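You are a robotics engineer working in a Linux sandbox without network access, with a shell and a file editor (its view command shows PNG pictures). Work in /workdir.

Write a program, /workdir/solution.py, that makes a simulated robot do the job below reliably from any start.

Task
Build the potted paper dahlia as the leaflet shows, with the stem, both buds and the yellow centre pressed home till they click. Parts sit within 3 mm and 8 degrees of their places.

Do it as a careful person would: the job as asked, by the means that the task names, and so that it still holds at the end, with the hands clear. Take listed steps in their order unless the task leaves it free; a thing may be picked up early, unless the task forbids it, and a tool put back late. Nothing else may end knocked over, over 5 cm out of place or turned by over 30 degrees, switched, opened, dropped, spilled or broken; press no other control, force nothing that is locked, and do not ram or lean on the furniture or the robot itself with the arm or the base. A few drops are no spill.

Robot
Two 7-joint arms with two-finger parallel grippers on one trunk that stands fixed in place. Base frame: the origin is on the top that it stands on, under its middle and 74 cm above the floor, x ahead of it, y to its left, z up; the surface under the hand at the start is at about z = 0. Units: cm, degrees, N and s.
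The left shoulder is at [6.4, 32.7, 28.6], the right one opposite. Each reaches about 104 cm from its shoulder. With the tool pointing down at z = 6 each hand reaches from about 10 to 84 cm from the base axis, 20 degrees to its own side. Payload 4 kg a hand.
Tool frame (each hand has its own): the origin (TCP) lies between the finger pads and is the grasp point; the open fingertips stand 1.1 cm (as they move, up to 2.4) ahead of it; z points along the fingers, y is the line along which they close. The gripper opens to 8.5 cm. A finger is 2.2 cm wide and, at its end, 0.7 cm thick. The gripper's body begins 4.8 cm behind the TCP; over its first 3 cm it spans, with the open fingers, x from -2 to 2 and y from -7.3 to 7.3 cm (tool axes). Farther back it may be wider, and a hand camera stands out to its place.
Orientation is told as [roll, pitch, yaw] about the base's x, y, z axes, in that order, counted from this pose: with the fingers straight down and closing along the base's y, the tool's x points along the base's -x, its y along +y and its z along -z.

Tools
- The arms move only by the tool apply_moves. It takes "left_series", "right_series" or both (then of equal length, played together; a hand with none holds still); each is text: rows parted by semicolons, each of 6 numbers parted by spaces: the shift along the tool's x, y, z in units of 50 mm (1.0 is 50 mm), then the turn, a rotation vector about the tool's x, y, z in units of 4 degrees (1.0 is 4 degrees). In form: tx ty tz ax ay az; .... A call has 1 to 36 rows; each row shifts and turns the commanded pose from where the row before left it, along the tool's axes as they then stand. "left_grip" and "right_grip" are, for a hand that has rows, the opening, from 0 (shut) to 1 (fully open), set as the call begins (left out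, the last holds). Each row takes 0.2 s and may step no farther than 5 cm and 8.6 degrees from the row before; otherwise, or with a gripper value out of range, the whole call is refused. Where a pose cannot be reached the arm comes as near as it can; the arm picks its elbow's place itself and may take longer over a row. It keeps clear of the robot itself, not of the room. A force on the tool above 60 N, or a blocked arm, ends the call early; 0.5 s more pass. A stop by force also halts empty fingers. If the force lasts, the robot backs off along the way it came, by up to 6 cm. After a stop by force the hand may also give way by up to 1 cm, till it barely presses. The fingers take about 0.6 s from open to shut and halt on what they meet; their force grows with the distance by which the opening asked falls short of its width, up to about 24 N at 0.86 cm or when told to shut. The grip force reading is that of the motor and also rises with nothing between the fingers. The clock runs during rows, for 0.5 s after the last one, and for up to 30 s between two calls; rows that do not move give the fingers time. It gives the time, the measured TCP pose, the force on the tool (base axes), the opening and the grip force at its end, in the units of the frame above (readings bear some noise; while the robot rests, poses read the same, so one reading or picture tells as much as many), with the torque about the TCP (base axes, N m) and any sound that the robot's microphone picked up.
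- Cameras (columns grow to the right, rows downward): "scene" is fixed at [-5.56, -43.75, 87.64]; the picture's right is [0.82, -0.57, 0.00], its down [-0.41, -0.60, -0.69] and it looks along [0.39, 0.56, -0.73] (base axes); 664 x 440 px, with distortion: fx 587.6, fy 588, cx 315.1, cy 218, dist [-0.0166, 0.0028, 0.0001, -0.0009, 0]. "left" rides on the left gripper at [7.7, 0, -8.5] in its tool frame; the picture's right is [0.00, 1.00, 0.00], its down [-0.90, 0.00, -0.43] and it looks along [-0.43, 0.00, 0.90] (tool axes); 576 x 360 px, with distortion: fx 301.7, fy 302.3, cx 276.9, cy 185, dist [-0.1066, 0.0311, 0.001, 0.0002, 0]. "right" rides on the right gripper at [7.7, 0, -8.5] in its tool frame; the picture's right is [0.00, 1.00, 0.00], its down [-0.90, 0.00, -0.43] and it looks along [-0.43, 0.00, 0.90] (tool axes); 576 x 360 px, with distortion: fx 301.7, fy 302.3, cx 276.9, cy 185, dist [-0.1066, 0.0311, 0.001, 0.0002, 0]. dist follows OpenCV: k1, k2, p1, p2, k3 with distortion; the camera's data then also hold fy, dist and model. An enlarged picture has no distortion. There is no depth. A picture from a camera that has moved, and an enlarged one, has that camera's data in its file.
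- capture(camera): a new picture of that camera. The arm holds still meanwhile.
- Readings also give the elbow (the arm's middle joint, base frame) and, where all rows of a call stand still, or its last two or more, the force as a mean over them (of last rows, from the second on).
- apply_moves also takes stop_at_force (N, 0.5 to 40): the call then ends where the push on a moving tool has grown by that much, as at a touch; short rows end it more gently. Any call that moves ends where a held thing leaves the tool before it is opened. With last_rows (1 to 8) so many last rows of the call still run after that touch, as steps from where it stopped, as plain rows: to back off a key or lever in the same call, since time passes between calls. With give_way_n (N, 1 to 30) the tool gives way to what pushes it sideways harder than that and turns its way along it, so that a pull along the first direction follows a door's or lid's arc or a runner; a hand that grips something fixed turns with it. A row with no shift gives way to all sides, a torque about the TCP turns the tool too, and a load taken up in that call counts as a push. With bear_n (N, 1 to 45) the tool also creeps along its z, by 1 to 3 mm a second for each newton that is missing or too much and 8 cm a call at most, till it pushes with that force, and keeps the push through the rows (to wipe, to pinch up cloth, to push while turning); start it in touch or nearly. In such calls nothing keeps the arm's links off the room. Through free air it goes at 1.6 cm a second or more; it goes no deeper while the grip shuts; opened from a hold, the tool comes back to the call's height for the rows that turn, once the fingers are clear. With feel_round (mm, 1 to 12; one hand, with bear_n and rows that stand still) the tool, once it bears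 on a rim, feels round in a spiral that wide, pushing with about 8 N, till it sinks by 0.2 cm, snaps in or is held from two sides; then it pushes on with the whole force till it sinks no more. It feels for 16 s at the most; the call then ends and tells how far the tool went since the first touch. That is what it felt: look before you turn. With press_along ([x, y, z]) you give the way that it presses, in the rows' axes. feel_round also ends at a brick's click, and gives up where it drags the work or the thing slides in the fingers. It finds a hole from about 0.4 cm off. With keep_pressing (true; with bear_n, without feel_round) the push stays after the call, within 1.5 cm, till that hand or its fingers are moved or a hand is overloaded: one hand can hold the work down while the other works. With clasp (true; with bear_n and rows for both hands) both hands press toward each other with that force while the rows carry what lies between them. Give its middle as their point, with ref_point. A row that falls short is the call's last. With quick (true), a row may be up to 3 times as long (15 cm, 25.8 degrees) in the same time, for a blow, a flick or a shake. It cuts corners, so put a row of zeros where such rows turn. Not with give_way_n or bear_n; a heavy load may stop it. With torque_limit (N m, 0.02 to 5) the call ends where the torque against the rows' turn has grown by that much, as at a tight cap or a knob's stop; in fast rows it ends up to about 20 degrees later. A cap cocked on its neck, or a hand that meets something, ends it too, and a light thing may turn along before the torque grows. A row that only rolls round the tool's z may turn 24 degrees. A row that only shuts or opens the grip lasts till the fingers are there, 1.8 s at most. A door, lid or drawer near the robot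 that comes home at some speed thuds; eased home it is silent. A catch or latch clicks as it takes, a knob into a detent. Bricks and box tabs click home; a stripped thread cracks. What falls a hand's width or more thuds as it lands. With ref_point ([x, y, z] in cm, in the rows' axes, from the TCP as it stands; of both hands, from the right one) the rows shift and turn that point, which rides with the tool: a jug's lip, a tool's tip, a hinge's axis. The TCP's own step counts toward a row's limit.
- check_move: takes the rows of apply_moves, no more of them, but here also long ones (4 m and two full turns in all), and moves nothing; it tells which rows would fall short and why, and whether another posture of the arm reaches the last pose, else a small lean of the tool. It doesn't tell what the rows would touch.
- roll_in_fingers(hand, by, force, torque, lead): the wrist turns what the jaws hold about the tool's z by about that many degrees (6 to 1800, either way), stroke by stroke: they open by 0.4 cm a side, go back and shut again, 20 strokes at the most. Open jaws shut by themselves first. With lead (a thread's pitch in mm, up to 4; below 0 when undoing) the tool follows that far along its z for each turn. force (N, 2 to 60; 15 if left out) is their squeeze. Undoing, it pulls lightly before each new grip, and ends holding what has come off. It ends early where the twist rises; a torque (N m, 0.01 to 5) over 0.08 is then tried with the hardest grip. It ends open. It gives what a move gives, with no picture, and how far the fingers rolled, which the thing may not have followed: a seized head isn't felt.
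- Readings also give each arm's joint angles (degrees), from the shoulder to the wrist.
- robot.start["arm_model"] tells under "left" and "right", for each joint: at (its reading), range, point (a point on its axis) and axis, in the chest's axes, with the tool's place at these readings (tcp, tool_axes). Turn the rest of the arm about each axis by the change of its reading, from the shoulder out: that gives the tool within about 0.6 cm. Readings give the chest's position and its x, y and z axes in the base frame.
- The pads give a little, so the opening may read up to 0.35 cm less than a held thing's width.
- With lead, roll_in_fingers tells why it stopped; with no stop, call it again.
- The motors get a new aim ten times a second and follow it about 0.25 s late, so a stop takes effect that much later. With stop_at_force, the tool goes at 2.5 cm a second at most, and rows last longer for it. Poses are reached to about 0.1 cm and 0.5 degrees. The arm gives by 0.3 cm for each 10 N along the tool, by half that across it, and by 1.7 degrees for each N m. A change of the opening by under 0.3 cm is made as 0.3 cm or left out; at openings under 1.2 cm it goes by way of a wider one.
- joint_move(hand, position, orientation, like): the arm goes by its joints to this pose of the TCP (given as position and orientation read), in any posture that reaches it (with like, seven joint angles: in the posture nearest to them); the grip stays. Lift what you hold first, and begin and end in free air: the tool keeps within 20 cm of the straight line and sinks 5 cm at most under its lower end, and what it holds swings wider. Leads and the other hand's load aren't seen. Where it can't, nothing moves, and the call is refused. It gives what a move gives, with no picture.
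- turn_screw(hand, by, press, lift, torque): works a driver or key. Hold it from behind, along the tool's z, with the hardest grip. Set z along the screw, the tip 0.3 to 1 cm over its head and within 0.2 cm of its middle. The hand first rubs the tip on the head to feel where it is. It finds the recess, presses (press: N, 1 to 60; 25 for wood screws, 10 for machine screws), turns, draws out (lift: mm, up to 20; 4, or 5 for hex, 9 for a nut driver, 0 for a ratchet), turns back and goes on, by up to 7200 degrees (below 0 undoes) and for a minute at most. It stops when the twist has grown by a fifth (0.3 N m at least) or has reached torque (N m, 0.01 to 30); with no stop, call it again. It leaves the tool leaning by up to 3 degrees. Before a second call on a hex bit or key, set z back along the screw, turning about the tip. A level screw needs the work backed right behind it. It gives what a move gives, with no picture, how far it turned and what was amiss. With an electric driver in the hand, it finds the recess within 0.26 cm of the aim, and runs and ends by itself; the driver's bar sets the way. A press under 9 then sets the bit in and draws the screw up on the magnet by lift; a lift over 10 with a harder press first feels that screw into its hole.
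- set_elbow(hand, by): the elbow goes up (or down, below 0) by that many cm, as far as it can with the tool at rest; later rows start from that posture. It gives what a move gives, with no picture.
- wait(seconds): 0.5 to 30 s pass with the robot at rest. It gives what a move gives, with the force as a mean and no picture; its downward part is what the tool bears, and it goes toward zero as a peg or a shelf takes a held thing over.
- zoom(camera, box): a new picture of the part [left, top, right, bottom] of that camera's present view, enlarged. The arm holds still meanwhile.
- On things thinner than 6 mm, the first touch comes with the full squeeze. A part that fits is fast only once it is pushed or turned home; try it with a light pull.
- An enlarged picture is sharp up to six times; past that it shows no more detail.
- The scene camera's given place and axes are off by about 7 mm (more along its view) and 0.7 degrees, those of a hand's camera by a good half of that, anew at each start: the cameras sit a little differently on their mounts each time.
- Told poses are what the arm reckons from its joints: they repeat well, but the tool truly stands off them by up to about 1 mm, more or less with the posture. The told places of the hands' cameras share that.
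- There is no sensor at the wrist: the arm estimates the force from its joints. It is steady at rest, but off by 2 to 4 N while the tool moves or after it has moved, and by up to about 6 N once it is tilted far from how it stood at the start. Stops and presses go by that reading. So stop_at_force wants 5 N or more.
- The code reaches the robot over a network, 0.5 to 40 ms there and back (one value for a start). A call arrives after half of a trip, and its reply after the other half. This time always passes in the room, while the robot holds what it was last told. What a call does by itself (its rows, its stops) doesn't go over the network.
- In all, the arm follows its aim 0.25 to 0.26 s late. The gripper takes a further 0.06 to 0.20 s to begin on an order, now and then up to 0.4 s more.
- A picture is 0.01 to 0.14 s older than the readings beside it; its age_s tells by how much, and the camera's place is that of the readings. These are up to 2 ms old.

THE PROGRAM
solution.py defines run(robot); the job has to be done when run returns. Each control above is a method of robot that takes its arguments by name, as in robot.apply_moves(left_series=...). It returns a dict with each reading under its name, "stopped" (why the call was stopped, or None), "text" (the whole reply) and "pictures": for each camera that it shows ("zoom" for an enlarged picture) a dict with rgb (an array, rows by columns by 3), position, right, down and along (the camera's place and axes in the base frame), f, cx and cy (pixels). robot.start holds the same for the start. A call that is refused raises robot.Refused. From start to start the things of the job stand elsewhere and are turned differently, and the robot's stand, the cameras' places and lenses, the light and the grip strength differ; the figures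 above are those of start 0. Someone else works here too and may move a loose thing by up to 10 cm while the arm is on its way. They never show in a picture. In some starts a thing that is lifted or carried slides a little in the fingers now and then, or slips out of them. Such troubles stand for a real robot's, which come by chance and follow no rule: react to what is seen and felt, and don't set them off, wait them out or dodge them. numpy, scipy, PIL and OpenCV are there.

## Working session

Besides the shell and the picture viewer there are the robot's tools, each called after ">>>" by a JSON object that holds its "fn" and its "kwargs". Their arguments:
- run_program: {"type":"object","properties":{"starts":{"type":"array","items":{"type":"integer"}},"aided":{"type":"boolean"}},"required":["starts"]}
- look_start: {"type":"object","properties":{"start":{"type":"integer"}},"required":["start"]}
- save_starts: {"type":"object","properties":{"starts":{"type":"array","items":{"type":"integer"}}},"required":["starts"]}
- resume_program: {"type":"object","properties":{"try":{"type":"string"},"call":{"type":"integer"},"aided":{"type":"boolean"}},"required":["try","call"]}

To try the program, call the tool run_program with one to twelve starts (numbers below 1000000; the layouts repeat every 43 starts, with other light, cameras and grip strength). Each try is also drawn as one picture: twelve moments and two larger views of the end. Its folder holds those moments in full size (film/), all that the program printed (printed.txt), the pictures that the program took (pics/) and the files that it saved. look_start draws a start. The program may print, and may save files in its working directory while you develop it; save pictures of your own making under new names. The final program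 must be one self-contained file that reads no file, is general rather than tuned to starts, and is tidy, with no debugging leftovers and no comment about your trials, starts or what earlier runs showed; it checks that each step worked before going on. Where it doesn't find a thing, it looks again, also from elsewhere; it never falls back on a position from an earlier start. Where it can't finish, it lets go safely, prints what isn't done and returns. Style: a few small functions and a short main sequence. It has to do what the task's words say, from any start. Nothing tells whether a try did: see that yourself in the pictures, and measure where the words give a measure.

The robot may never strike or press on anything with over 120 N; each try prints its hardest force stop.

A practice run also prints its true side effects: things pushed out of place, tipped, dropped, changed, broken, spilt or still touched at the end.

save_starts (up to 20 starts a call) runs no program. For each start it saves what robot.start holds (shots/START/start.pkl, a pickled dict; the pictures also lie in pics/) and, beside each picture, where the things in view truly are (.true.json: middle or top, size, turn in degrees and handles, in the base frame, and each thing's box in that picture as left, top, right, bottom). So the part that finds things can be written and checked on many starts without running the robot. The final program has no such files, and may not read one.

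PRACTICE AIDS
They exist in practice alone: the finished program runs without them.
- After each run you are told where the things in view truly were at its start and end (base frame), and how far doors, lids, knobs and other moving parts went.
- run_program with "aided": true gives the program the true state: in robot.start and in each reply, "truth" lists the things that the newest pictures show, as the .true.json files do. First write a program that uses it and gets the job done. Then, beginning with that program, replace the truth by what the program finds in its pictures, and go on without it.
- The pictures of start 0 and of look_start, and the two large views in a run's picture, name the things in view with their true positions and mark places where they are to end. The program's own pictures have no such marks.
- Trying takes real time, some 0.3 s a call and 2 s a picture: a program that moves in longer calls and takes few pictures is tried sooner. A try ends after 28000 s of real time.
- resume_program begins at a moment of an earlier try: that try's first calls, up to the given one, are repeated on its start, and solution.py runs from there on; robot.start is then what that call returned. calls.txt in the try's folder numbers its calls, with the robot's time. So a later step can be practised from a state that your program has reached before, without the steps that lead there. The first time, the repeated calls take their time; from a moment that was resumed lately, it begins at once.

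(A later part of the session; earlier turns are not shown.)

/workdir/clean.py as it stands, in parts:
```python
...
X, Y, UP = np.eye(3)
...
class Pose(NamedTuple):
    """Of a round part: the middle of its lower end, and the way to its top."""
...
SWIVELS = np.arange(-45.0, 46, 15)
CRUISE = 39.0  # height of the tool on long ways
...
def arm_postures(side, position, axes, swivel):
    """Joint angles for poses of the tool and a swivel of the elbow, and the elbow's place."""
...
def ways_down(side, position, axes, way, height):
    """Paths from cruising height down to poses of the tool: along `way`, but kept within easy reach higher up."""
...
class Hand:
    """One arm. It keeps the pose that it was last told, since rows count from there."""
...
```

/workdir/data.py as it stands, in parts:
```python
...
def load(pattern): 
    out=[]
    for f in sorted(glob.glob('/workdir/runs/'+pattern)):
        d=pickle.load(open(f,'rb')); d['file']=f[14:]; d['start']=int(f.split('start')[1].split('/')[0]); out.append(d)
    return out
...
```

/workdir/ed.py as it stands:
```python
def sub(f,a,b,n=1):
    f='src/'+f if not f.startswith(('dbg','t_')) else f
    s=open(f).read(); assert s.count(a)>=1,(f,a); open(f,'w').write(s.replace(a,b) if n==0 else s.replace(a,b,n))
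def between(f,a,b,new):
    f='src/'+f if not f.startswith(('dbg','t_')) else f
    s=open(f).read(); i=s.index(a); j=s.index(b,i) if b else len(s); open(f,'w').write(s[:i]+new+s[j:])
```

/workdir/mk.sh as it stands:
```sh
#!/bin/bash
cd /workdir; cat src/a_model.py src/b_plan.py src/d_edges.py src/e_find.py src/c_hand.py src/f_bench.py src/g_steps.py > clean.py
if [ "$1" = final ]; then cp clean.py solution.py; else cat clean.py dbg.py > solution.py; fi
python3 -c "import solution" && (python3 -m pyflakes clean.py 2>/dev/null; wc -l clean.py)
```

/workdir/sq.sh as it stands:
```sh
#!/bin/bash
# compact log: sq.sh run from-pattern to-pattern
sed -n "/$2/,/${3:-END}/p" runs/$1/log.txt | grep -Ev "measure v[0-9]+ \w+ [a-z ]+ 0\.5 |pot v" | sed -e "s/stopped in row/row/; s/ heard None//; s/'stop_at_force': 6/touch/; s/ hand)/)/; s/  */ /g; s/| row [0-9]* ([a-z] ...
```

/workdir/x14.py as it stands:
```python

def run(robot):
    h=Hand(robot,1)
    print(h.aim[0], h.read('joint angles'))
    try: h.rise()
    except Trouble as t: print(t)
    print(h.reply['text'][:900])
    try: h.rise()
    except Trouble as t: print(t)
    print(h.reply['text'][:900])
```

>>> {"fn": "resume_program", "kwargs": {"try": "059_start7", "call": 95}}

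```text
start 7: the program ran to its end; ended at 181 s after 2 calls; force stops 0; side effects: none; picture: runs/061_start7/film.png
truly, at the start (base frame, cm): plaster-filled pot middle [35.0, -1.4, 3.8], turned -63.0 degrees; leaf ring middle [24.6, 44.9, 0.7], turned -5.0 degrees; large petal ring middle [13.7, -15.1, 1.3], turned -2.0 degrees; medium petal ring middle [15.4, 16.4, 1.6], turned -166.0 degrees; small petal ring middle [37.2, 19.5, 1.6], turned 65.0 degrees; dahlia stem middle [38.8, -22.3, 8.6], turned -84.0 degrees; dahlia bud middle [48.2, -30.1, 0.8], turned 30.0 degrees; dahlia bud middle [45.6, -7.3, 0.8], turned -95.0 degrees; dahlia centre middle [21.7, 5.6, 1.0], turned 53.0 degrees; leaflet middle [66.3, 1.9, 13.3], turned -89.0 degrees; drilled block middle [38.8, -22.3, 1.4], turned -84.0 degrees
truly, at the end (base frame, cm): plaster-filled pot middle [35.0, -1.4, 3.8], turned -63.0 degrees; leaf ring middle [24.6, 44.9, 0.7], turned -5.0 degrees; large petal ring middle [25.2, -32.6, 1.3], turned 120.0 degrees; medium petal ring middle [15.4, 16.4, 1.6], turned -166.0 degrees; small petal ring middle [37.2, 19.5, 1.6], turned 65.0 degrees; dahlia stem middle [38.8, -22.3, 8.6], turned -84.0 degrees; dahlia bud middle [48.2, -30.1, 0.8], turned 30.0 degrees; dahlia bud middle [45.6, -7.3, 0.8], turned -95.0 degrees; dahlia centre middle [21.7, 5.6, 1.0], turned 53.0 degrees; drilled block middle [38.8, -22.3, 1.4], turned -84.0 degrees
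[ 24.11 -35.98   4.6 ] [  76.4   76.8    4.2   18.1   -2.7   87.  -150.4]
the left arm can't rise
time_s: 178.5
left_position: [24.15, -35.77, 13.34]
left_orientation: [0.4, 1.6, -104.8]
left_wrist_force: [0.1, -0.5, 0.0]
left_moment: [-0.07, 0.1, 0.03]
left_finger_gap: 2.41
left_finger_force: 0.2
left_joint angles: [75.8, 76.7, 10.2, 1.8, -8.9, 102.7, -150.4]
left_elbow: [16.61, -6.59, 38.11]
left hand out of reach, approached as far as the arm can: row 3 (row 3: joint 4 at its end (1 is at the shoulder); short by 1.2 cm and 0.0 degrees)
right_position: [22.01, -57.99, 39.96]
right_orientation: [0.0, 0.2, -89.8]
right_wrist_force: [-0.4, -0.3, 1.1]
right_moment: [-0.01, -0.01, 0.03]
right_finger_gap: 8.52
right_finger_force: 0.0
right_joint angles: [-48.3, -2.5, 8.8, 91.9, 0.3, 90.7, 147.4]
right_elbow: [4.39, -32.1, 70.6]
left joints allow a turn about the tool's z of: [320.0, -20.0]
chest position: [0.01, 0.01, 28.58]
chest axes: [[1.0, 0.0, 0.0], [0.0, 1.0, 0.0], [0.0, 0.0, 1.0]]
the left arm can't rise
time_s: 180.8
left_position: [24.04, -35.54, 15.54]
left_orientation: [0.8, 1.3, -104.8]
left_wrist_force: [0.6, 0.6, -2.2]
left_moment: [-0.11, 0.31, -0.14]
left_finger_gap: 2.41
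left_finger_force: 0.1
left_joint angles: [76.0, 74.9, 17.6, 1.8, -16.1, 104.2, -150.3]
left_elbow: [16.4, -6.32, 39.4]
left hand out of reach, approached as far as the arm can: row 1 (row 1: joint 4 at its end (1 is at the shoulder); short by 1.2 cm and 0.0 degrees)
right_position: [22.01, -58.0, 39.96]
right_orientation: [0.0, 0.2, -89.8]
right_wrist_force: [-0.2, -0.3, 1.0]
right_moment: [-0.01, 0.01, 0.03]
right_finger_gap: 8.52
right_finger_force: 0.2
right_joint angles: [-48.3, -2.5, 8.9, 91.9, 0.3, 90.7, 147.4]
right_elbow: [4.39, -32.1, 70.6]
left joints allow a turn about the tool's z of: [320.0, -20.0]
chest position: [0.01, 0.01, 28.58]
chest axes: [[1.0, 0.0, 0.0], [0.0, 1.0, 0.0], [0.0, 0.0, 1.0]]
```

```bash
cd /workdir && sed -i "s#'src/#'#" e60.py && python3 e60.py && ./mk.sh && cat clean.py x14.py | sed "s/\[:900\]/[:60]/" > solution.py
```

```text
1241 clean.py
```

>>> {"fn": "resume_program", "kwargs": {"try": "059_start7", "call": 95}}

```text
start 7: the program ran to its end; ended at 181 s after 2 calls; force stops 0; side effects: none; picture: runs/062_start7/film.png
truly, at the start (base frame, cm): plaster-filled pot middle [35.0, -1.4, 3.8], turned -63.0 degrees; leaf ring middle [24.6, 44.9, 0.7], turned -5.0 degrees; large petal ring middle [13.7, -15.1, 1.3], turned -2.0 degrees; medium petal ring middle [15.4, 16.4, 1.6], turned -166.0 degrees; small petal ring middle [37.2, 19.5, 1.6], turned 65.0 degrees; dahlia stem middle [38.8, -22.3, 8.6], turned -84.0 degrees; dahlia bud middle [48.2, -30.1, 0.8], turned 30.0 degrees; dahlia bud middle [45.6, -7.3, 0.8], turned -95.0 degrees; dahlia centre middle [21.7, 5.6, 1.0], turned 53.0 degrees; leaflet middle [66.3, 1.9, 13.3], turned -89.0 degrees; drilled block middle [38.8, -22.3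, 1.4], turned -84.0 degrees
truly, at the end (base frame, cm): plaster-filled pot middle [35.0, -1.4, 3.8], turned -63.0 degrees; leaf ring middle [24.6, 44.9, 0.7], turned -5.0 degrees; large petal ring middle [25.2, -32.6, 1.3], turned 120.0 degrees; medium petal ring middle [15.4, 16.4, 1.6], turned -166.0 degrees; dahlia centre middle [21.7, 5.6, 1.0], turned 53.0 degrees; drilled block middle [38.8, -22.3, 1.4], turned -84.0 degrees
[ 24.11 -35.98   4.6 ] [  76.4   76.8    4.2   18.1   -2.7   87.  -150.4]
time_s: 181.5
left_position: [19.22, -16.46, 38.96]
left_ori
time_s: 181.5
left_position: [19.22, -16.46, 38.96]
left_ori
```

```bash
cd /workdir && ./mk.sh && cp -r src src_063
```

```text
1241 clean.py
```

>>> {"fn": "run_program", "kwargs": {"starts": [4300,4301,4302,4303,4304,4305,4306,4307,4308,4309,4310,4311]}}

```text
start 4300: the program ran to its end; ended at 603 s after 285 calls; force stops 0; side effects: none; picture: runs/063_start4300/film.png
truly, at the start (base frame, cm): plaster-filled pot middle [41.1, 15.5, 3.8], turned -81.0 degrees; leaf ring middle [14.5, 50.9, 0.7], turned 18.0 degrees; large petal ring middle [25.0, -5.3, 1.3], turned -87.0 degrees; medium petal ring middle [45.7, 30.8, 1.6], turned -83.0 degrees; small petal ring middle [29.3, 26.1, 1.6], turned 118.0 degrees; dahlia stem middle [48.8, -11.9, 8.6], turned -81.0 degrees; dahlia bud middle [17.6, 8.4, 0.8], turned -126.0 degrees; dahlia bud middle [41.4, -23.4, 0.8], turned -40.0 degrees; dahlia centre middle [53.3, 4.4, 1.0], turned -155.0 degrees; drilled block middle [48.8, -11.9, 1.4], turned -81.0 degrees; ribbon reel middle [63.5, 61.5, 1.1], turned -90.0 degrees; leaflet middle [68.5, 19.8, 13.3], turned -84.0 degrees; crepe fold middle [72.0, 60.0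, 1.8], turned -89.0 degrees; crepe fold middle [72.0, 60.0, 0.6], turned -94.0 degrees; ribbon reel middle [61.5, 68.5, 1.1], turned -90.0 degrees; ribbon reel middle [56.0, 74.0, 1.1], turned -90.0 degrees
truly, at the end (base frame, cm): plaster-filled pot middle [41.1, 15.5, 3.8], turned -81.0 degrees; leaf ring middle [41.5, 15.4, 15.2], turned -13.0 degrees; large petal ring middle [41.0, 15.4, 17.2], turned -156.0 degrees; medium petal ring middle [41.2, 15.5, 18.8], turned -23.0 degrees; small petal ring middle [41.1, 15.5, 20.2], turned -139.0 degrees; dahlia stem middle [41.1, 15.5, 13.3], turned -81.0 degrees; dahlia centre middle [41.1, 15.5, 21.5], turned -124.0 degrees

start 4301: the program ran to its end; ended at 771 s after 362 calls; force stops 0; side effects: none; picture: runs/063_start4301/film.png
truly, at the start (base frame, cm): plaster-filled pot middle [28.8, -5.4, 3.8], turned 57.0 degrees; leaf ring middle [47.4, 39.8, 0.7], turned 97.0 degrees; large petal ring middle [22.0, -36.5, 1.3], turned -95.0 degrees; medium petal ring middle [39.2, 18.2, 1.6], turned -6.0 degrees; small petal ring middle [15.4, 6.8, 1.6], turned 116.0 degrees; dahlia stem middle [42.5, -25.0, 8.6], turned -90.0 degrees; dahlia bud middle [53.7, -1.4, 0.8], turned 102.0 degrees; dahlia bud middle [50.9, -19.2, 0.8], turned 9.0 degrees; dahlia centre middle [46.8, -2.3, 1.0], turned 64.0 degrees; leaflet middle [67.4, 4.3, 13.3], turned -92.0 degrees; drilled block middle [42.5, -25.0, 1.4], turned -90.0 degrees
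truly, at the end (base frame, cm): plaster-filled pot middle [28.8, -5.4, 3.8], turned 57.0 degrees; leaf ring middle [28.8, -5.0, 15.2], turned 97.0 degrees; large petal ring middle [28.8, -5.5, 17.2], turned -111.0 degrees; medium petal ring middle [29.0, -5.4, 18.8], turned -13.0 degrees; small petal ring middle [28.8, -5.4, 20.2], turned 113.0 degrees; dahlia stem middle [28.8, -5.4, 13.3], turned -165.0 degrees; dahlia bud middle [27.2, -8.0, 8.8], turned -90.0 degrees; dahlia bud middle [30.5, -2.9, 8.8], turned 31.0 degrees; dahlia centre middle [28.8, -5.4, 21.5], turned 72.0 degrees
the medium ring slipped out of the fingers

start 4302: the program ran to its end; ended at 635 s after 317 calls; force stops 0; side effects: none; picture: runs/063_start4302/film.png
truly, at the start (base frame, cm): plaster-filled pot middle [16.7, 15.0, 3.8], turned 77.0 degrees; leaf ring middle [23.8, 39.9, 0.7], turned -85.0 degrees; large petal ring middle [18.3, -20.1, 1.3], turned 6.0 degrees; medium petal ring middle [31.6, 8.3, 1.6], turned -11.0 degrees; small petal ring middle [39.7, 23.3, 1.6], turned 161.0 degrees; dahlia stem middle [39.1, -18.2, 8.6], turned -78.0 degrees; dahlia bud middle [30.7, -6.5, 0.8], turned -47.0 degrees; dahlia bud middle [45.5, 5.0, 0.8], turned -49.0 degrees; dahlia centre middle [15.0, 28.1, 1.0], turned 88.0 degrees; drilled block middle [39.1, -18.2, 1.4], turned -78.0 degrees; leaflet middle [64.1, 9.8, 13.3], turned -83.0 degrees; ribbon reel middle [58.5, 56.5, 1.1], turned -90.0 degrees
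truly, at the end (base frame, cm): leaf ring middle [16.7, 14.6, 15.2], turned -85.0 degrees; large petal ring middle [16.8, 14.9, 17.2], turned -25.0 degrees; medium petal ring middle [16.9, 15.0, 18.8], turned 20.0 degrees; small petal ring middle [16.7, 15.0, 20.2], turned -125.0 degrees; dahlia stem middle [16.7, 15.0, 13.3], turned 41.0 degrees; dahlia bud middle [17.3, 17.9, 8.8], turned 51.0 degrees; dahlia centre middle [16.7, 15.0, 21.5], turned -28.0 degrees

start 4303: the program ran to its end; ended at 612 s after 282 calls; force stops 0; side effects: none; picture: runs/063_start4303/film.png
truly, at the start (base frame, cm): plaster-filled pot middle [28.8, -17.3, 3.8], turned -98.0 degrees; leaf ring middle [22.0, 4.9, 0.7], turned 149.0 degrees; large petal ring middle [23.6, -53.9, 1.3], turned 159.0 degrees; medium petal ring middle [46.3, -4.4, 1.6], turned 87.0 degrees; small petal ring middle [16.8, -25.9, 1.6], turned 1.0 degrees; dahlia stem middle [42.5, -44.6, 8.6], turned -84.0 degrees; dahlia bud middle [14.2, -14.7, 0.8], turned 153.0 degrees; dahlia bud middle [17.8, -38.8, 0.8], turned -131.0 degrees; dahlia centre middle [40.9, -29.6, 1.0], turned 110.0 degrees; leaflet middle [66.7, -21.6, 13.3], turned -95.0 degrees; drilled block middle [42.5, -44.6, 1.4], turned -84.0 degrees
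truly, at the end (base frame, cm): plaster-filled pot middle [28.8, -17.3, 3.8], turned -98.0 degrees; leaf ring middle [29.1, -17.6, 15.2], turned -45.0 degrees; large petal ring middle [28.7, -17.4, 17.2], turned -147.0 degrees; medium petal ring middle [28.9, -17.3, 18.8], turned 11.0 degrees; small petal ring middle [28.8, -17.3, 20.2], turned -77.0 degrees; dahlia stem middle [28.8, -17.3, 13.3], turned -137.0 degrees; dahlia bud middle [28.4, -20.3, 8.8], turned -55.0 degrees; dahlia bud middle [29.2, -14.4, 8.8], turned 35.0 degrees; dahlia centre middle [28.8, -17.3, 21.5], turned -63.0 degrees

start 4304: the program ran to its end; ended at 638 s after 332 calls; force stops 0; side effects: none; picture: runs/063_start4304/film.png
truly, at the start (base frame, cm): plaster-filled pot middle [35.4, 11.1, 3.8], turned -146.0 degrees; leaf ring middle [22.7, 31.2, 0.7], turned 87.0 degrees; large petal ring middle [17.2, -14.9, 1.3], turned 165.0 degrees; medium petal ring middle [19.0, 2.3, 1.6], turned 10.0 degrees; small petal ring middle [39.6, 27.6, 1.6], turned -175.0 degrees; dahlia stem middle [39.6, -15.5, 8.6], turned -86.0 degrees; dahlia bud middle [37.9, -3.5, 0.8], turned -11.0 degrees; dahlia bud middle [35.5, -32.7, 0.8], turned 40.0 degrees; dahlia centre middle [46.2, -1.0, 1.0], turned -47.0 degrees; drilled block middle [39.6, -15.5, 1.4], turned -86.0 degrees; leaflet middle [66.4, -3.9, 13.3], turned -90.0 degrees; ribbon reel middle [63.5, 51.5, 1.1], turned -90.0 degrees; dye tub middle [74.0, -31.0, 2.7], turned -80.0 degrees
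truly, at the end (base frame, cm): plaster-filled pot middle [35.4, 11.1, 3.8], turned -146.0 degrees; leaf ring middle [35.8, 11.0, 15.2], turned -1.0 degrees; large petal ring middle [35.4, 10.9, 17.2], turned -70.0 degrees; medium petal ring middle [35.4, 11.2, 18.8], turned 95.0 degrees; small petal ring middle [35.4, 11.0, 20.2], turned -23.0 degrees; dahlia stem middle [35.4, 11.1, 13.3], turned -44.0 degrees; dahlia bud middle [37.9, 12.8, 8.8], turned 60.0 degrees; dahlia bud middle [32.9, 9.4, 8.8], turned -150.0 degrees; dahlia centre middle [35.4, 11.1, 21.5], turned -75.0 degrees

start 4305: the program ran to its end; ended at 698 s after 312 calls; force stops 0; side effects: none; picture: runs/063_start4305/film.png
truly, at the start (base frame, cm): plaster-filled pot middle [24.9, -17.5, 3.8], turned -10.0 degrees; leaf ring middle [32.6, -48.4, 0.7], turned -6.0 degrees; large petal ring middle [36.8, 2.7, 1.3], turned -142.0 degrees; medium petal ring middle [3.8, -46.3, 1.6], turned 112.0 degrees; small petal ring middle [17.1, -37.9, 1.6], turned 42.0 degrees; dahlia stem middle [10.2, 1.5, 8.6], turned 79.0 degrees; dahlia bud middle [11.1, -18.4, 0.8], turned 90.0 degrees; dahlia bud middle [5.2, 16.3, 0.8], turned 22.0 degrees
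truly, at the end (base frame, cm): plaster-filled pot middle [24.9, -17.6, 3.8], turned -10.0 degrees; leaf ring middle [25.1, -17.2, 15.2], turned 68.0 degrees; large petal ring middle [25.0, -17.4, 17.2], turned 79.0 degrees; medium petal ring middle [25.0, -17.7, 18.8], turned -69.0 degrees; small petal ring middle [25.0, -17.5, 20.2], turned 144.0 degrees; dahlia stem middle [24.9, -17.6, 13.3], turned -116.0 degrees; dahlia bud middle [27.9, -18.1, 8.8], turned 14.0 degrees; dahlia centre middle [24.9, -17.6, 21.5], turned 28.0 degrees

start 4306: the program ran to its end; ended at 596 s after 302 calls; force stops 0; side effects: none; picture: runs/063_start4306/film.png
truly, at the start (base frame, cm): plaster-filled pot middle [34.8, -4.0, 3.8], turned 176.0 degrees; leaf ring middle [29.0, 24.3, 0.7], turned -40.0 degrees; large petal ring middle [32.6, -20.5, 1.3], turned -93.0 degrees; medium petal ring middle [13.7, -2.8, 1.6], turned -77.0 degrees; small petal ring middle [48.0, 9.5, 1.6], turned -129.0 degrees; dahlia stem middle [47.3, -16.5, 8.6], turned -95.0 degrees; dahlia bud middle [16.6, -19.2, 0.8], turned -149.0 degrees; dahlia bud middle [48.2, -36.7, 0.8], turned -135.0 degrees; dahlia centre middle [40.6, 4.9, 1.0], turned -14.0 degrees; drilled block middle [47.3, -16.5, 1.4], turned -95.0 degrees; leaflet middle [64.9, 0.0, 13.3], turned -90.0 degrees; dye tub middle [74.0, -36.0, 2.7], turned -80.0 degrees; dye tub middle [72.0, -41.5, 2.7], turned -115.0 degrees
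truly, at the end (base frame, cm): plaster-filled pot middle [34.8, -4.0, 3.8], turned 176.0 degrees; leaf ring middle [34.9, -3.7, 15.2], turned 75.0 degrees; large petal ring middle [34.7, -4.0, 17.2], turned 164.0 degrees; medium petal ring middle [34.7, -4.1, 18.8], turned -163.0 degrees; small petal ring middle [34.7, -4.1, 20.2], turned -9.0 degrees; dahlia stem middle [34.8, -4.0, 13.3], turned -80.0 degrees; dahlia centre middle [34.8, -4.0, 21.5], turned -89.0 degrees

start 4307: the program ran to its end; ended at 590 s after 288 calls; force stops 0; side effects: none; picture: runs/063_start4307/film.png
truly, at the start (base frame, cm): plaster-filled pot middle [35.0, -1.4, 3.8], turned -63.0 degrees; leaf ring middle [24.6, 44.9, 0.7], turned -5.0 degrees; large petal ring middle [13.7, -15.1, 1.3], turned -2.0 degrees; medium petal ring middle [15.4, 16.4, 1.6], turned -166.0 degrees; small petal ring middle [37.2, 19.5, 1.6], turned 65.0 degrees; dahlia stem middle [38.8, -22.3, 8.6], turned -84.0 degrees; dahlia bud middle [48.2, -30.1, 0.8], turned 30.0 degrees; dahlia bud middle [45.6, -7.3, 0.8], turned -95.0 degrees; dahlia centre middle [21.7, 5.6, 1.0], turned 53.0 degrees; drilled block middle [38.8, -22.3, 1.4], turned -84.0 degrees; leaflet middle [66.3, 1.9, 13.3], turned -89.0 degrees; dye tub middle [72.0, -36.5, 2.7], turned -115.0 degrees; dye tub middle [74.0, -31.0, 2.7], turned -80.0 degrees; plaster tub middle [73.0, -48.0, 4.0], turned -90.0 degrees; dye tub middle [67.0, -58.0, 2.7], turned -70.0 degrees
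truly, at the end (base frame, cm): plaster-filled pot middle [35.0, -1.4, 3.8], turned -63.0 degrees; leaf ring middle [35.3, -1.5, 15.2], turned -18.0 degrees; large petal ring middle [35.0, -1.3, 17.2], turned 115.0 degrees; medium petal ring middle [34.9, -1.5, 18.8], turned -158.0 degrees; small petal ring middle [35.0, -1.4, 20.2], turned -163.0 degrees; dahlia stem middle [35.0, -1.4, 13.3], turned -7.0 degrees; dahlia bud middle [36.3, -4.1, 8.8], turned -75.0 degrees; dahlia bud middle [33.6, 1.3, 8.8], turned 58.0 degrees; dahlia centre middle [35.0, -1.4, 21.5], turned 63.0 degrees

start 4308: the program ran to its end; ended at 599 s after 266 calls; force stops 0; side effects: none; picture: runs/063_start4308/film.png
truly, at the start (base frame, cm): plaster-filled pot middle [38.3, 8.5, 3.8], turned 149.0 degrees; leaf ring middle [43.6, 31.1, 0.7], turned -123.0 degrees; large petal ring middle [21.8, -12.7, 1.3], turned 20.0 degrees; medium petal ring middle [23.9, 28.7, 1.6], turned 89.0 degrees; small petal ring middle [22.8, 11.2, 1.6], turned -47.0 degrees; dahlia stem middle [52.4, -1.2, 8.6], turned -84.0 degrees; dahlia bud middle [52.3, 13.1, 0.8], turned -61.0 degrees; dahlia bud middle [46.8, -11.3, 0.8], turned 135.0 degrees; dahlia centre middle [15.5, 2.6, 1.0], turned -56.0 degrees; drilled block middle [52.4, -1.2, 1.4], turned -84.0 degrees; leaflet middle [68.5, 5.6, 13.3], turned -88.0 degrees; dye tub middle [74.0, -21.0, 2.7], turned -80.0 degrees; dye tub middle [72.0, -26.5, 2.7], turned -115.0 degrees
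truly, at the end (base frame, cm): plaster-filled pot middle [38.3, 8.5, 3.8], turned 149.0 degrees; leaf ring middle [38.7, 8.5, 15.2], turned -6.0 degrees; large petal ring middle [38.4, 8.4, 17.2], turned -40.0 degrees; medium petal ring middle [38.2, 8.5, 18.8], turned 172.0 degrees; small petal ring middle [38.4, 8.5, 20.2], turned 45.0 degrees; dahlia stem middle [38.3, 8.5, 13.3], turned -153.0 degrees; dahlia bud middle [35.7, 10.1, 8.8], turned 146.0 degrees; dahlia bud middle [40.9, 7.0, 8.8], turned -43.0 degrees; dahlia centre middle [38.3, 8.5, 21.5], turned -52.0 degrees

start 4309: the program ran to its end; ended at 778 s after 397 calls; force stops 0; side effects: none; picture: runs/063_start4309/film.png
truly, at the start (base frame, cm): plaster-filled pot middle [14.8, 20.1, 3.8], turned -83.0 degrees; leaf ring middle [29.3, 52.9, 0.7], turned -116.0 degrees; large petal ring middle [22.2, -17.3, 1.3], turned 133.0 degrees; medium petal ring middle [34.3, 25.8, 1.6], turned 135.0 degrees; small petal ring middle [44.9, 8.0, 1.6], turned -49.0 degrees; dahlia stem middle [41.5, -15.6, 8.6], turned -89.0 degrees; dahlia bud middle [17.2, 5.7, 0.8], turned -139.0 degrees; dahlia bud middle [47.7, -4.8, 0.8], turned -27.0 degrees; dahlia centre middle [53.1, 18.8, 1.0], turned 11.0 degrees; drilled block middle [41.5, -15.6, 1.4], turned -89.0 degrees; ribbon reel middle [63.5, 61.5, 1.1], turned -90.0 degrees; crepe fold middle [72.0, 60.0, 1.8], turned -89.0 degrees; leaflet middle [67.8, 12.0, 13.3], turned -88.0 degrees; crepe fold middle [72.0, 60.0, 0.6], turned -94.0 degrees; ribbon reel middle [61.5, 68.5, 1.1], turned -90.0 degrees; ribbon reel middle [56.0, 74.0, 1.1], turned -90.0 degrees
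truly, at the end (base frame, cm): leaf ring middle [29.3, 52.9, 0.7], turned -116.0 degrees; medium petal ring middle [34.3, 25.8, 1.6], turned 135.0 degrees; small petal ring middle [44.9, 8.0, 1.6], turned -49.0 degrees; dahlia centre middle [53.1, 18.8, 1.0], turned 11.0 degrees
the stem slipped out of the fingers
the left arm did not get where it was to go
the left arm did not get where it was to go
the left arm did not get where it was to go
the left arm did not get where it was to go
the left arm did not get where it was to go
the left arm did not get where it was to go
the left arm did not get where it was to go
the left arm did not get where it was to go
the left arm did not get where it was to go
the left arm did not get where it was to go
not built in: bud, leaf ring, large ring, medium ring, small ring, centre

start 4310: the program ran to its end; ended at 641 s after 303 calls; force stops 0; side effects: none; picture: runs/063_start4310/film.png
truly, at the start (base frame, cm): plaster-filled pot middle [13.8, 18.7, 3.8], turned -177.0 degrees; leaf ring middle [23.3, 42.0, 0.7], turned 79.0 degrees; large petal ring middle [9.8, -17.6, 1.3], turned 76.0 degrees; medium petal ring middle [25.7, 3.9, 1.6], turned 28.0 degrees; small petal ring middle [43.1, 36.0, 1.6], turned -10.0 degrees; dahlia stem middle [39.1, -15.7, 8.6], turned -113.0 degrees; dahlia bud middle [41.0, 16.6, 0.8], turned -145.0 degrees; dahlia bud middle [43.7, -1.4, 0.8], turned -165.0 degrees; dahlia centre middle [36.4, 8.8, 1.0], turned -48.0 degrees; leaflet middle [61.9, 6.1, 13.3], turned -94.0 degrees; drilled block middle [39.1, -15.7, 1.4], turned -113.0 degrees; ribbon reel middle [58.5, 56.5, 1.1], turned -90.0 degrees; ribbon reel middle [51.0, 69.0, 1.1], turned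 -90.0 degrees; ribbon reel middle [56.5, 63.5, 1.1], turned -90.0 degrees; ribbon reel middle [58.0, 70.0, 1.1], turned -90.0 degrees; crepe fold middle [67.0, 55.0, 1.8], turned -89.0 degrees
truly, at the end (base frame, cm): plaster-filled pot middle [13.8, 18.7, 3.8], turned -177.0 degrees; leaf ring middle [14.1, 18.8, 15.2], turned 33.0 degrees; large petal ring middle [13.9, 18.5, 17.2], turned -23.0 degrees; medium petal ring middle [13.9, 18.7, 18.8], turned 40.0 degrees; small petal ring middle [13.8, 18.6, 20.2], turned 35.0 degrees; dahlia stem middle [13.8, 18.7, 13.3], turned 16.0 degrees; dahlia bud middle [16.8, 18.8, 8.8], turned -45.0 degrees; dahlia centre middle [13.8, 18.7, 21.5], turned -42.0 degrees

start 4311: the program ran to its end; ended at 607 s after 309 calls; force stops 0; side effects: none; picture: runs/063_start4311/film.png
truly, at the start (base frame, cm): plaster-filled pot middle [23.8, 5.6, 3.8], turned -80.0 degrees; leaf ring middle [31.5, 32.7, 0.7], turned 1.0 degrees; large petal ring middle [17.4, -12.4, 1.3], turned -103.0 degrees; medium petal ring middle [42.9, 6.1, 1.6], turned 86.0 degrees; small petal ring middle [23.0, 18.9, 1.6], turned -73.0 degrees; dahlia stem middle [40.8, -12.9, 8.6], turned -97.0 degrees; dahlia bud middle [41.3, 20.0, 0.8], turned 92.0 degrees; dahlia bud middle [35.2, -29.5, 0.8], turned 143.0 degrees; dahlia centre middle [13.8, 3.2, 1.0], turned -74.0 degrees; drilled block middle [40.8, -12.9, 1.4], turned -97.0 degrees; ribbon reel middle [58.5, 56.5, 1.1], turned -90.0 degrees; leaflet middle [64.0, 2.9, 13.3], turned -87.0 degrees; crepe fold middle [67.0, 55.0, 1.8], turned -89.0 degrees; ribbon reel middle [56.5, 63.5, 1.1], turned -90.0 degrees; crepe fold middle [67.0, 55.0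, 0.6], turned -94.0 degrees; ribbon reel middle [51.0, 69.0, 1.1], turned -90.0 degrees
truly, at the end (base frame, cm): leaf ring middle [24.2, 5.6, 15.2], turned 2.0 degrees; large petal ring middle [23.7, 5.6, 17.2], turned -159.0 degrees; medium petal ring middle [23.8, 5.7, 18.8], turned 82.0 degrees; small petal ring middle [23.8, 5.6, 20.2], turned -58.0 degrees; dahlia stem middle [23.8, 5.6, 13.3], turned 81.0 degrees; dahlia bud middle [24.3, 2.6, 8.8], turned -30.0 degrees; dahlia centre middle [23.8, 5.6, 21.5], turned 29.0 degrees
```

```bash
cd /workdir && ./sq.sh 063_start4309 "TAKE stem" END | head -90; ./sq.sh 063_start4301 "TAKE medium" "TAKE small" | head -40
```

```text
[ 55 79] TAKE stem -1 cost 1.2 width 0.6 lean 8 (41.5 -15.5 13.0)
[ 58 89] measure v42 right stem 0.3 q 0.50 mid (41.36 -15.59 8.62) tilt 0 az -180
[ 60 90] measure v43 right stem 0.15 q 0.50 mid (41.36 -15.58 8.63) tilt 0 az -180
[ 64 95] shut gap 0.55 force 41.9 at (41.38 -15.61 12.99) F (-0 -1 -1)
[ 67 99] grip v44 stem q 0.44 F 42.4 gap 0.55 at (-0.00 0.01 -0.06) lean (8.0 0.0) tilt 0
[ 68 109] right {} (33.00 -1.29 44.87) F (-0 -2 -1) gap 0.0 heard thud | stopped (right): the held thing left the tool
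[ 68 109] TROUBLE carry the stem slipped out of the fingers
[ 89 147] TAKE stem -1 cost 12.0 width 1.0 lean -95 (32.1 4.4 2.5)
[ 92 158] measure v59 right stem 0.3 q 0.46 mid (31.61 6.77 0.88) tilt 88 az -80
[ 94 160] measure v60 right stem 0.15 q 0.46 mid (31.60 6.75 0.91) tilt 88 az -80
[ 98 165] shut gap 0.97 force 44.0 at (31.99 4.62 2.56) F (0 -0 -1)
[102 177] carried cost 5.0 (34.4 -41.1 2.5)
[102 177] PUT DOWN stem (35.4 -46.8 0.6)
[105 182] right {touch} (34.34 -41.23 2.55) F (-0 -0 -0) gap 0.97 
[110 187] TAKE stem -1 cost 13.8 width 1.0 lean 40 (34.1 -39.7 2.3)
[113 205] measure v63 right stem 0.3 q 0.49 mid (34.02 -39.20 0.88) tilt 88 az -80
[115 207] measure v64 right stem 0.15 q 0.50 mid (33.98 -39.19 0.91) tilt 88 az -80
[119 212] shut gap 0.97 force 43.4 at (34.18 -39.96 2.43) F (-1 -1 1)
[122 217] grip v65 stem q 0.46 F 43.0 gap 0.97 at (-0.40 -0.04 1.85) lean (43.1 -0.0) tilt 91
[124 227] carried cost 0.0 (15.7 18.5 12.5)
[127 230] seat v66 q 0.63 (14.83 20.08 5.40) moved (-0.11 0.16 0.00) 
[128 230] grip v67 stem q 0.47 F 43.9 gap 0.97 at (-0.42 -0.06 1.84) lean (43.7 -0.6) tilt 1
[131 241] right {'bear_n': 30} (15.53 18.82 12.28) F (1 -14 31) gap 0.97 heard snap | None
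[132 242] entered (-0.09 0.19 -0.12)
[135 248] TAKE bud -1 cost 3.0 width 2.45 lean -68 (47.3 -2.3 2.7)
[138 263] measure v68 right bud 0.3 q 0.50 mid (47.58 -4.68 0.79) tilt 79 az -83
[140 265] measure v69 right bud 0.15 q 0.48 mid (47.63 -4.69 0.79) tilt 79 az -83
[145 271] squeezed gap 2.37 force 16.4
[148 275] grip v70 bud q 0.57 F 17.1 gap 2.37 at (0.01 0.01 1.55) lean (-69.9 0.2) tilt 81
[150 281] carried cost 1.5 (16.2 16.1 11.5)
[153 285] seat v71 q 0.64 (15.17 17.20 5.70) moved (-0.04 0.10 0.00) 
[154 285] grip v72 bud q 0.53 F 16.1 gap 2.32 at (-0.00 -0.02 1.58) lean (-68.3 2.6) tilt 3
[156 289] entered (-0.03 0.01 0.97)
[160 297] right {touch} (15.79 16.36 13.86) F (2 0 -0) gap 0.0 
[161 299] right {'bear_n': 18} (15.67 16.47 13.60) F (0 0 17) gap 0.0 heard snap | None
[164 304] TAKE bud 1 cost 13.0 width 2.45 lean -76 (19.1 6.7 2.7)
[168 326] measure v73 left bud 0.3 q 0.48 mid (17.33 5.82 0.79) tilt 79 az -139
[170 328] measure v74 left bud 0.15 q 0.48 mid (17.27 5.74 0.77) tilt 79 az -139
[175 334] squeezed gap 2.39 force 16.4
[178 338] grip v75 bud q 0.53 F 15.8 gap 2.37 at (0.06 0.03 1.54) lean (-76.3 -3.3) tilt 79
[180 356] carried cost 8.2 (15.2 24.5 11.3)
[183 360] seat v76 q 0.65 (14.44 23.15 5.70) moved (0.03 -0.00 0.00) 
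[184 360] grip v77 bud q 0.51 F 15.6 gap 2.37 at (0.01 0.03 1.52) lean (-74.6 -3.8) tilt 2
[186 364] entered (-0.04 -0.05 0.81)
[190 372] left {touch} (14.76 24.10 13.52) F (-0 -0 -2) gap 0.0 
[191 375] left {'bear_n': 18} (14.59 24.00 13.28) F (0 0 19) gap 0.0 heard snap | None
[194 379] TROUBLE build_in the left arm did not get where it was to go
[218 426] TROUBLE finish_in_place the left arm did not get where it was to go
[240 470] TROUBLE finish_in_place the left arm did not get where it was to go
[262 514] TROUBLE finish_in_place the left arm did not get where it was to go
[284 558] TROUBLE finish_in_place the left arm did not get where it was to go
[306 602] TROUBLE finish_in_place the left arm did not get where it was to go
[328 645] TROUBLE finish_in_place the left arm did not get where it was to go
[350 688] TROUBLE finish_in_place the left arm did not get where it was to go
[372 731] TROUBLE finish_in_place the left arm did not get where it was to go
[395 774] TROUBLE finish_in_place the left arm did not get where it was to go
[397 778] END real 1308 cpu 151 pictures 185
[239 489] TAKE medium ring -1 cost 0.2 width 1.8 lean -0 (39.0 17.9 3.3)
[243 511] measure v72 right medium ring 0.3 q 0.46 mid (39.14 18.06 1.64) tilt 0 az -180
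[245 513] measure v73 right medium ring 0.15 q 0.46 mid (39.16 18.10 1.68) tilt 0 az -180
[248 520] right {touch} (39.17 18.16 3.43) F (-0 -1 0) gap 2.41 
[250 522] shut gap 1.68 force 28.8 at (39.18 18.19 3.35) F (-1 -1 2)
[252 525] right {} (39.07 17.80 21.79) F (1 1 -1) gap 0.0 heard thud | row 6 (right): the held thing left the tool
[252 525] TROUBLE take the medium ring slipped out of the fingers
[259 547] fallen v75 medium ring q 0.56 mid (38.96 17.86 1.37) tilt 5 az -63
[270 569] TAKE medium ring 1 cost 1.2 width 1.8 lean -0 (38.9 18.0 3.0)
[274 591] measure v82 left medium ring 0.3 q 0.46 mid (38.96 18.20 1.58) tilt 1 az -80
[276 592] measure v83 left medium ring 0.15 q 0.40 mid (38.96 18.22 1.67) tilt 2 az -100
[279 597] left {touch} (39.03 18.27 3.46) F (1 -1 2) gap 2.35 
[281 600] shut gap 1.77 force 26.6 at (39.07 18.21 3.38) F (1 -1 6)
[284 604] grip v84 medium ring q 0.40 F 26.8 gap 1.77 at (-0.07 -0.00 2.03) lean (1.6 0.2) tilt 0
[286 608] carried cost 0.0 (28.6 -5.3 20.6)
[294 616] seat v86 q 0.34 (28.80 -5.24 17.20) moved (0.16 0.15 0.00) 
[295 616] grip v87 medium ring q 0.41 F 26.3 gap 1.77 at (-0.07 -0.00 2.03) lean (1.4 0.2) tilt 0
[297 625] entered (0.04 -0.13 -0.06)
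[300 630] TAKE small ring -1 cost 0.0 width 4.95 lean -0 (15.2 6.6 3.3)
```

View /workdir/runs/063_start4309/film.png

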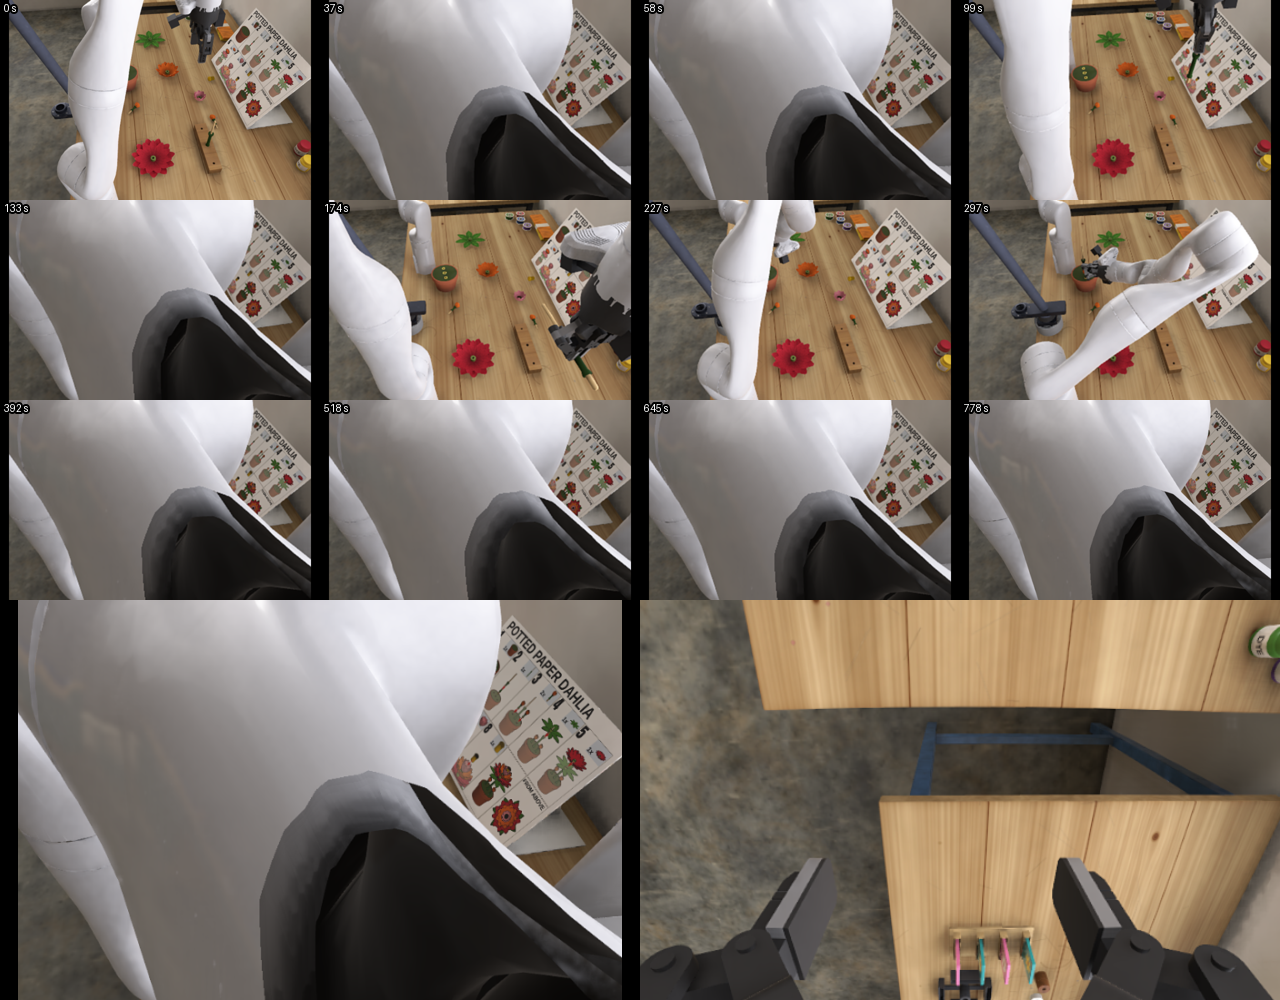

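```bash
cd /workdir && cat > t51.py <<'E'
import pickle,numpy as np,sys
from clean import *
v=pickle.load(open('runs/063_start4309/v077.pkl','rb'))
P,A=v['pose']; print(P,A.round(2),v['load'])
held=Pose(*v['load'][1:])
b=pickle.load(open('runs/063_start4309/bench194.pkl','rb'))
print(b['pot'],b['sockets'])
paths=ways_down(1,np.array([[15.2,24.5,11.3]]),A[None],UP,CRUISE)
print(paths.round(1))
for s in SWIVELS:
  print(s); print(arm_postures(1,paths[0],A,s)[0].round(0))
E
python3 t51.py; sed -n 176,218p runs/063_start4309/calls.txt | tr '\n' ';'
```

```text
[15.18 24.46 16.  ] [[-0.17 -0.87 -0.47]
 [-0.18  0.5  -0.85]
 [ 0.97 -0.06 -0.24]] ('bud', array([-5.03473341,  0.33646669,  2.78053327]), array([ 0.97001251, -0.05830385, -0.23595844]))
[14.81935849 20.17112214  0.        ] {1}
[[[15.2 24.5 39. ]
  [15.2 24.5 33.1]
  [15.2 24.5 27.2]
  [15.2 24.5 21.3]
  [15.2 24.5 15.3]
  [15.2 24.5 11.3]]]
-45.0
[[-74.  16. -45. 126. -28. 109. 154.]
 [-71.  26. -45. 131. -24.  94. 154.]
 [-69.  38. -45. 134. -20.  81. 153.]
 [-69.  51. -45. 135. -13.  68. 149.]
 [-69.  65. -45. 134.  -2.  59. 143.]
 [-70.  74. -45. 132.   6.  56. 137.]]
-30.0
[[-62.  13. -30. 126. -27. 111. 159.]
 [-60.  23. -30. 131. -25.  98. 161.]
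 [-59.  34. -30. 134. -22.  84. 162.]
 [-59.  46. -30. 135. -18.  72. 162.]
 [-59.  58. -30. 134. -12.  61. 160.]
 [-60.  66. -30. 132.  -7.  56. 158.]]
-15.0
[[-50.  12. -15. 126. -27. 113. 162.]
 [-49.  21. -15. 131. -24. 100. 167.]
 [-48.  31. -15. 134. -23.  87. 170.]
 [-48.  43. -15. 135. -21.  75. 173.]
 [-48.  54. -15. 134. -19.  65. 174.]
 [-48.  62. -15. 132. -18.  60. 175.]]
0.0
[[ -37.   12.    0.  126.  -26.  115.  166.]
 [ -37.   20.    0.  131.  -24.  103.  172.]
 [ -37.   30.    0.  134.  -23.   90.  177.]
 [ -37.   42.    0.  135.  -24.   79. -178.]
 [ -37.   53.    0.  134.  -25.   70. -173.]
 [ -37.   60.    0.  132.  -26.   65. -171.]]
15.0
[[ -24.   12.   15.  126.  -25.  116.  170.]
 [ -25.   21.   15.  131.  -23.  105.  177.]
 [ -25.   31.   15.  134.  -24.   94. -176.]
 [ -26.   43.   15.  135.  -26.   83. -169.]
 [ -25.   54.   15.  134.  -29.   75. -162.]
 [ -25.   62.   15.  132.  -32.   72. -158.]]
30.0
[[ -11.   13.   30.  126.  -24.  118.  174.]
 [ -13.   23.   30.  131.  -23.  107. -177.]
 [ -14.   34.   30.  134.  -24.   97. -168.]
 [ -15.   46.   30.  135.  -27.   88. -159.]
 [ -14.   58.   30.  134.  -33.   82. -150.]
 [ -14.   66.   30.  132.  -37.   80. -145.]]
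45.0
[[   0.   16.   45.  126.  -22.  120.  179.]
 [  -2.   26.   45.  131.  -21.  110. -169.]
 [  -4.   38.   45.  134.  -23.  101. -158.]
 [  -5.   51.   45.  135.  -28.   94. -148.]
 [  -4.   65.   45.  134.  -35.   91. -138.]
 [  -3.   74.   45.  132.  -40.   90. -132.]]
176 334.8 s apply_moves;177 337.5 s apply_moves;178 337.5 s zoom;179 353.2 s joint_move;180 356.1 s apply_moves;181 356.8 s apply_moves;182 359.5 s apply_moves;183 359.5 s zoom;184 359.8 s zoom;185 361.3 s apply_moves;186 364.0 s apply_moves;187 365.4 s apply_moves;188 366.5 s apply_moves;189 367.6 s apply_moves;190 372.1 s apply_moves;191 374.6 s apply_moves;192 376.3 s apply_moves;193 377.2 s apply_moves;194 379.4 s apply_moves;195 380.3 s apply_moves;196 382.4 s apply_moves;197 384.6 s joint_move;198 390.3 s joint_move;199 391.6 s apply_moves;200 391.6 s zoom;201 391.7 s zoom;202 393.9 s zoom;203 394.3 s zoom;204 394.7 s zoom;205 395.2 s zoom;206 395.9 s zoom;207 401.2 s joint_move;208 401.2 s zoom;209 404.4 s joint_move;210 410.1 s joint_move;211 411.4 s apply_moves;212 411.4 s zoom;213 411.5 s zoom;214 415.4 s joint_move;215 415.4 s zoom;216 419.8 s joint_move;217 422.4 s joint_move;218 426.1 s apply_moves;
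```

```bash
cd /workdir && cat > x14.py <<'E'

def run(robot):
    h=Hand(robot,1)
    t=robot.start['text']; print('\n'.join(l for l in t.split('\n') if not l.startswith(('right','chest'))))
E
cat clean.py x14.py > solution.py
```

```text
(no output)
```

>>> {"fn": "resume_program", "kwargs": {"try": "063_start4309", "call": 194}}

```text
start 4309: the program ran to its end; ended at 379 s after 0 calls; force stops 0; side effects: none; picture: runs/064_start4309/film.png
truly, at the start (base frame, cm): plaster-filled pot middle [14.8, 20.1, 3.8], turned -83.0 degrees; leaf ring middle [29.3, 52.9, 0.7], turned -116.0 degrees; large petal ring middle [22.2, -17.3, 1.3], turned 133.0 degrees; medium petal ring middle [34.3, 25.8, 1.6], turned 135.0 degrees; small petal ring middle [44.9, 8.0, 1.6], turned -49.0 degrees; dahlia stem middle [41.5, -15.6, 8.6], turned -89.0 degrees; dahlia bud middle [17.2, 5.7, 0.8], turned -139.0 degrees; dahlia bud middle [47.7, -4.8, 0.8], turned -27.0 degrees; dahlia centre middle [53.1, 18.8, 1.0], turned 11.0 degrees; drilled block middle [41.5, -15.6, 1.4], turned -89.0 degrees; ribbon reel middle [63.5, 61.5, 1.1], turned -90.0 degrees; crepe fold middle [72.0, 60.0, 1.8], turned -89.0 degrees; leaflet middle [67.8, 12.0, 13.3], turned -88.0 degrees; crepe fold middle [72.0, 60.0, 0.6], turned -94.0 degrees; ribbon reel middle [61.5, 68.5, 1.1], turned -90.0 degrees; ribbon reel middle [56.0, 74.0, 1.1], turned -90.0 degrees
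truly, at the end (base frame, cm): leaf ring middle [29.3, 52.9, 0.7], turned -116.0 degrees; medium petal ring middle [34.3, 25.8, 1.6], turned 135.0 degrees; small petal ring middle [44.9, 8.0, 1.6], turned -49.0 degrees; dahlia centre middle [53.1, 18.8, 1.0], turned 11.0 degrees
time_s: 379.4
left_position: [15.18, 24.51, 26.32]
left_orientation: [-13.7, 74.0, 46.7]
left_wrist_force: [-1.5, 0.4, -2.9]
left_moment: [-0.5, 0.33, 0.0]
left_finger_gap: 0.0
left_finger_force: 35.2
left_joint angles: [-53.2, 32.5, -21.6, 133.9, -21.6, 84.0, 167.0]
left_elbow: [19.01, 51.3, 64.19]
left hand out of reach, approached as far as the arm can: row 4 (row 4: the arm would meet the robot's body; short by 0.9 cm and 0.0 degrees)
left joints allow a turn about the tool's z of: [40.0, -260.0]
```

```bash
cd /workdir && ls t*.py | tr '\n' ' '; grep -l "plan_part" t*.py; ls shots | wc -l; cat t11.py; grep -h "did not get" runs/04[1-9]*/log.txt runs/05[0-4]*/log.txt runs/063*/log.txt | grep -v finish_in | wc -l;  grep "did not get" runs/04[1-9]*/log.txt runs/05[0-4]*/log.txt runs/063*/log.txt | grep -v finish_in | cut -c1-140
```

```text
t1.py t10.py t11.py t12.py t13.py t14.py t15.py t16.py t17.py t18.py t19.py t2.py t20.py t21.py t22.py t23.py t24.py t25.py t26.py t27.py t28.py t29.py t3.py t30.py t31.py t32.py t33.py t34.py t35.py t36.py t37.py t38.py t39.py t4.py t40.py t41.py t5.py t50.py t51.py t6.py t7.py t8.py t9.py t_cal.py t_col.py t_find.py t_lf.py t_near.py t_near2.py t_near3.py t_off.py t_plan.py t_plan2.py t_room.py t_shape.py t_sock.py t_st.py t_sv.py tool_layouts.py tr.py tv.py t33.py
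t6.py
t7.py
t_room.py
48
from lv import *
np.set_printoptions(precision=1,suppress=True)
def load_bench(f):
    d=pickle.load(open(f,'rb')); b=Bench.__new__(Bench); b.__dict__.update(d); b.loose=[Part(KINDS[n],Pose(f,a)) for n,f,a in d['loose']]; b.tried=Counter(); b.hands={}; return b
if __name__=='__main__':
    b=load_bench('runs/028_start10/bench116.pkl'); print(b.pot,b.row,b.sockets)
    g=BUD.grips[0]
    for side in (1,-1):
      for l in (-76,-68,68):
        ax=leaning(l)[0]; v=plan_visit(side,BUD,g,Pose(g.at-g.hold*ax,ax),b.seats(BUD)[0],b.posts_at_seat(BUD,2))
        print(side,l,round(v.cost,1),v.path[0],v.path[-1],'z',v.axes[:,2],v.joints,'wrist',v.path[0]-WRIST*v.axes[:,2])
4
runs/048_start3032/log.txt:[154  316] TROUBLE take the right arm did not get where it was to go
runs/050_start22/log.txt:[154  320] TROUBLE take the right arm did not get where it was to go
runs/050_start22/log.txt:[177  379] TROUBLE take the right arm did not get where it was to go
runs/063_start4309/log.txt:[194  379] TROUBLE build_in the left arm did not get where it was to go
```

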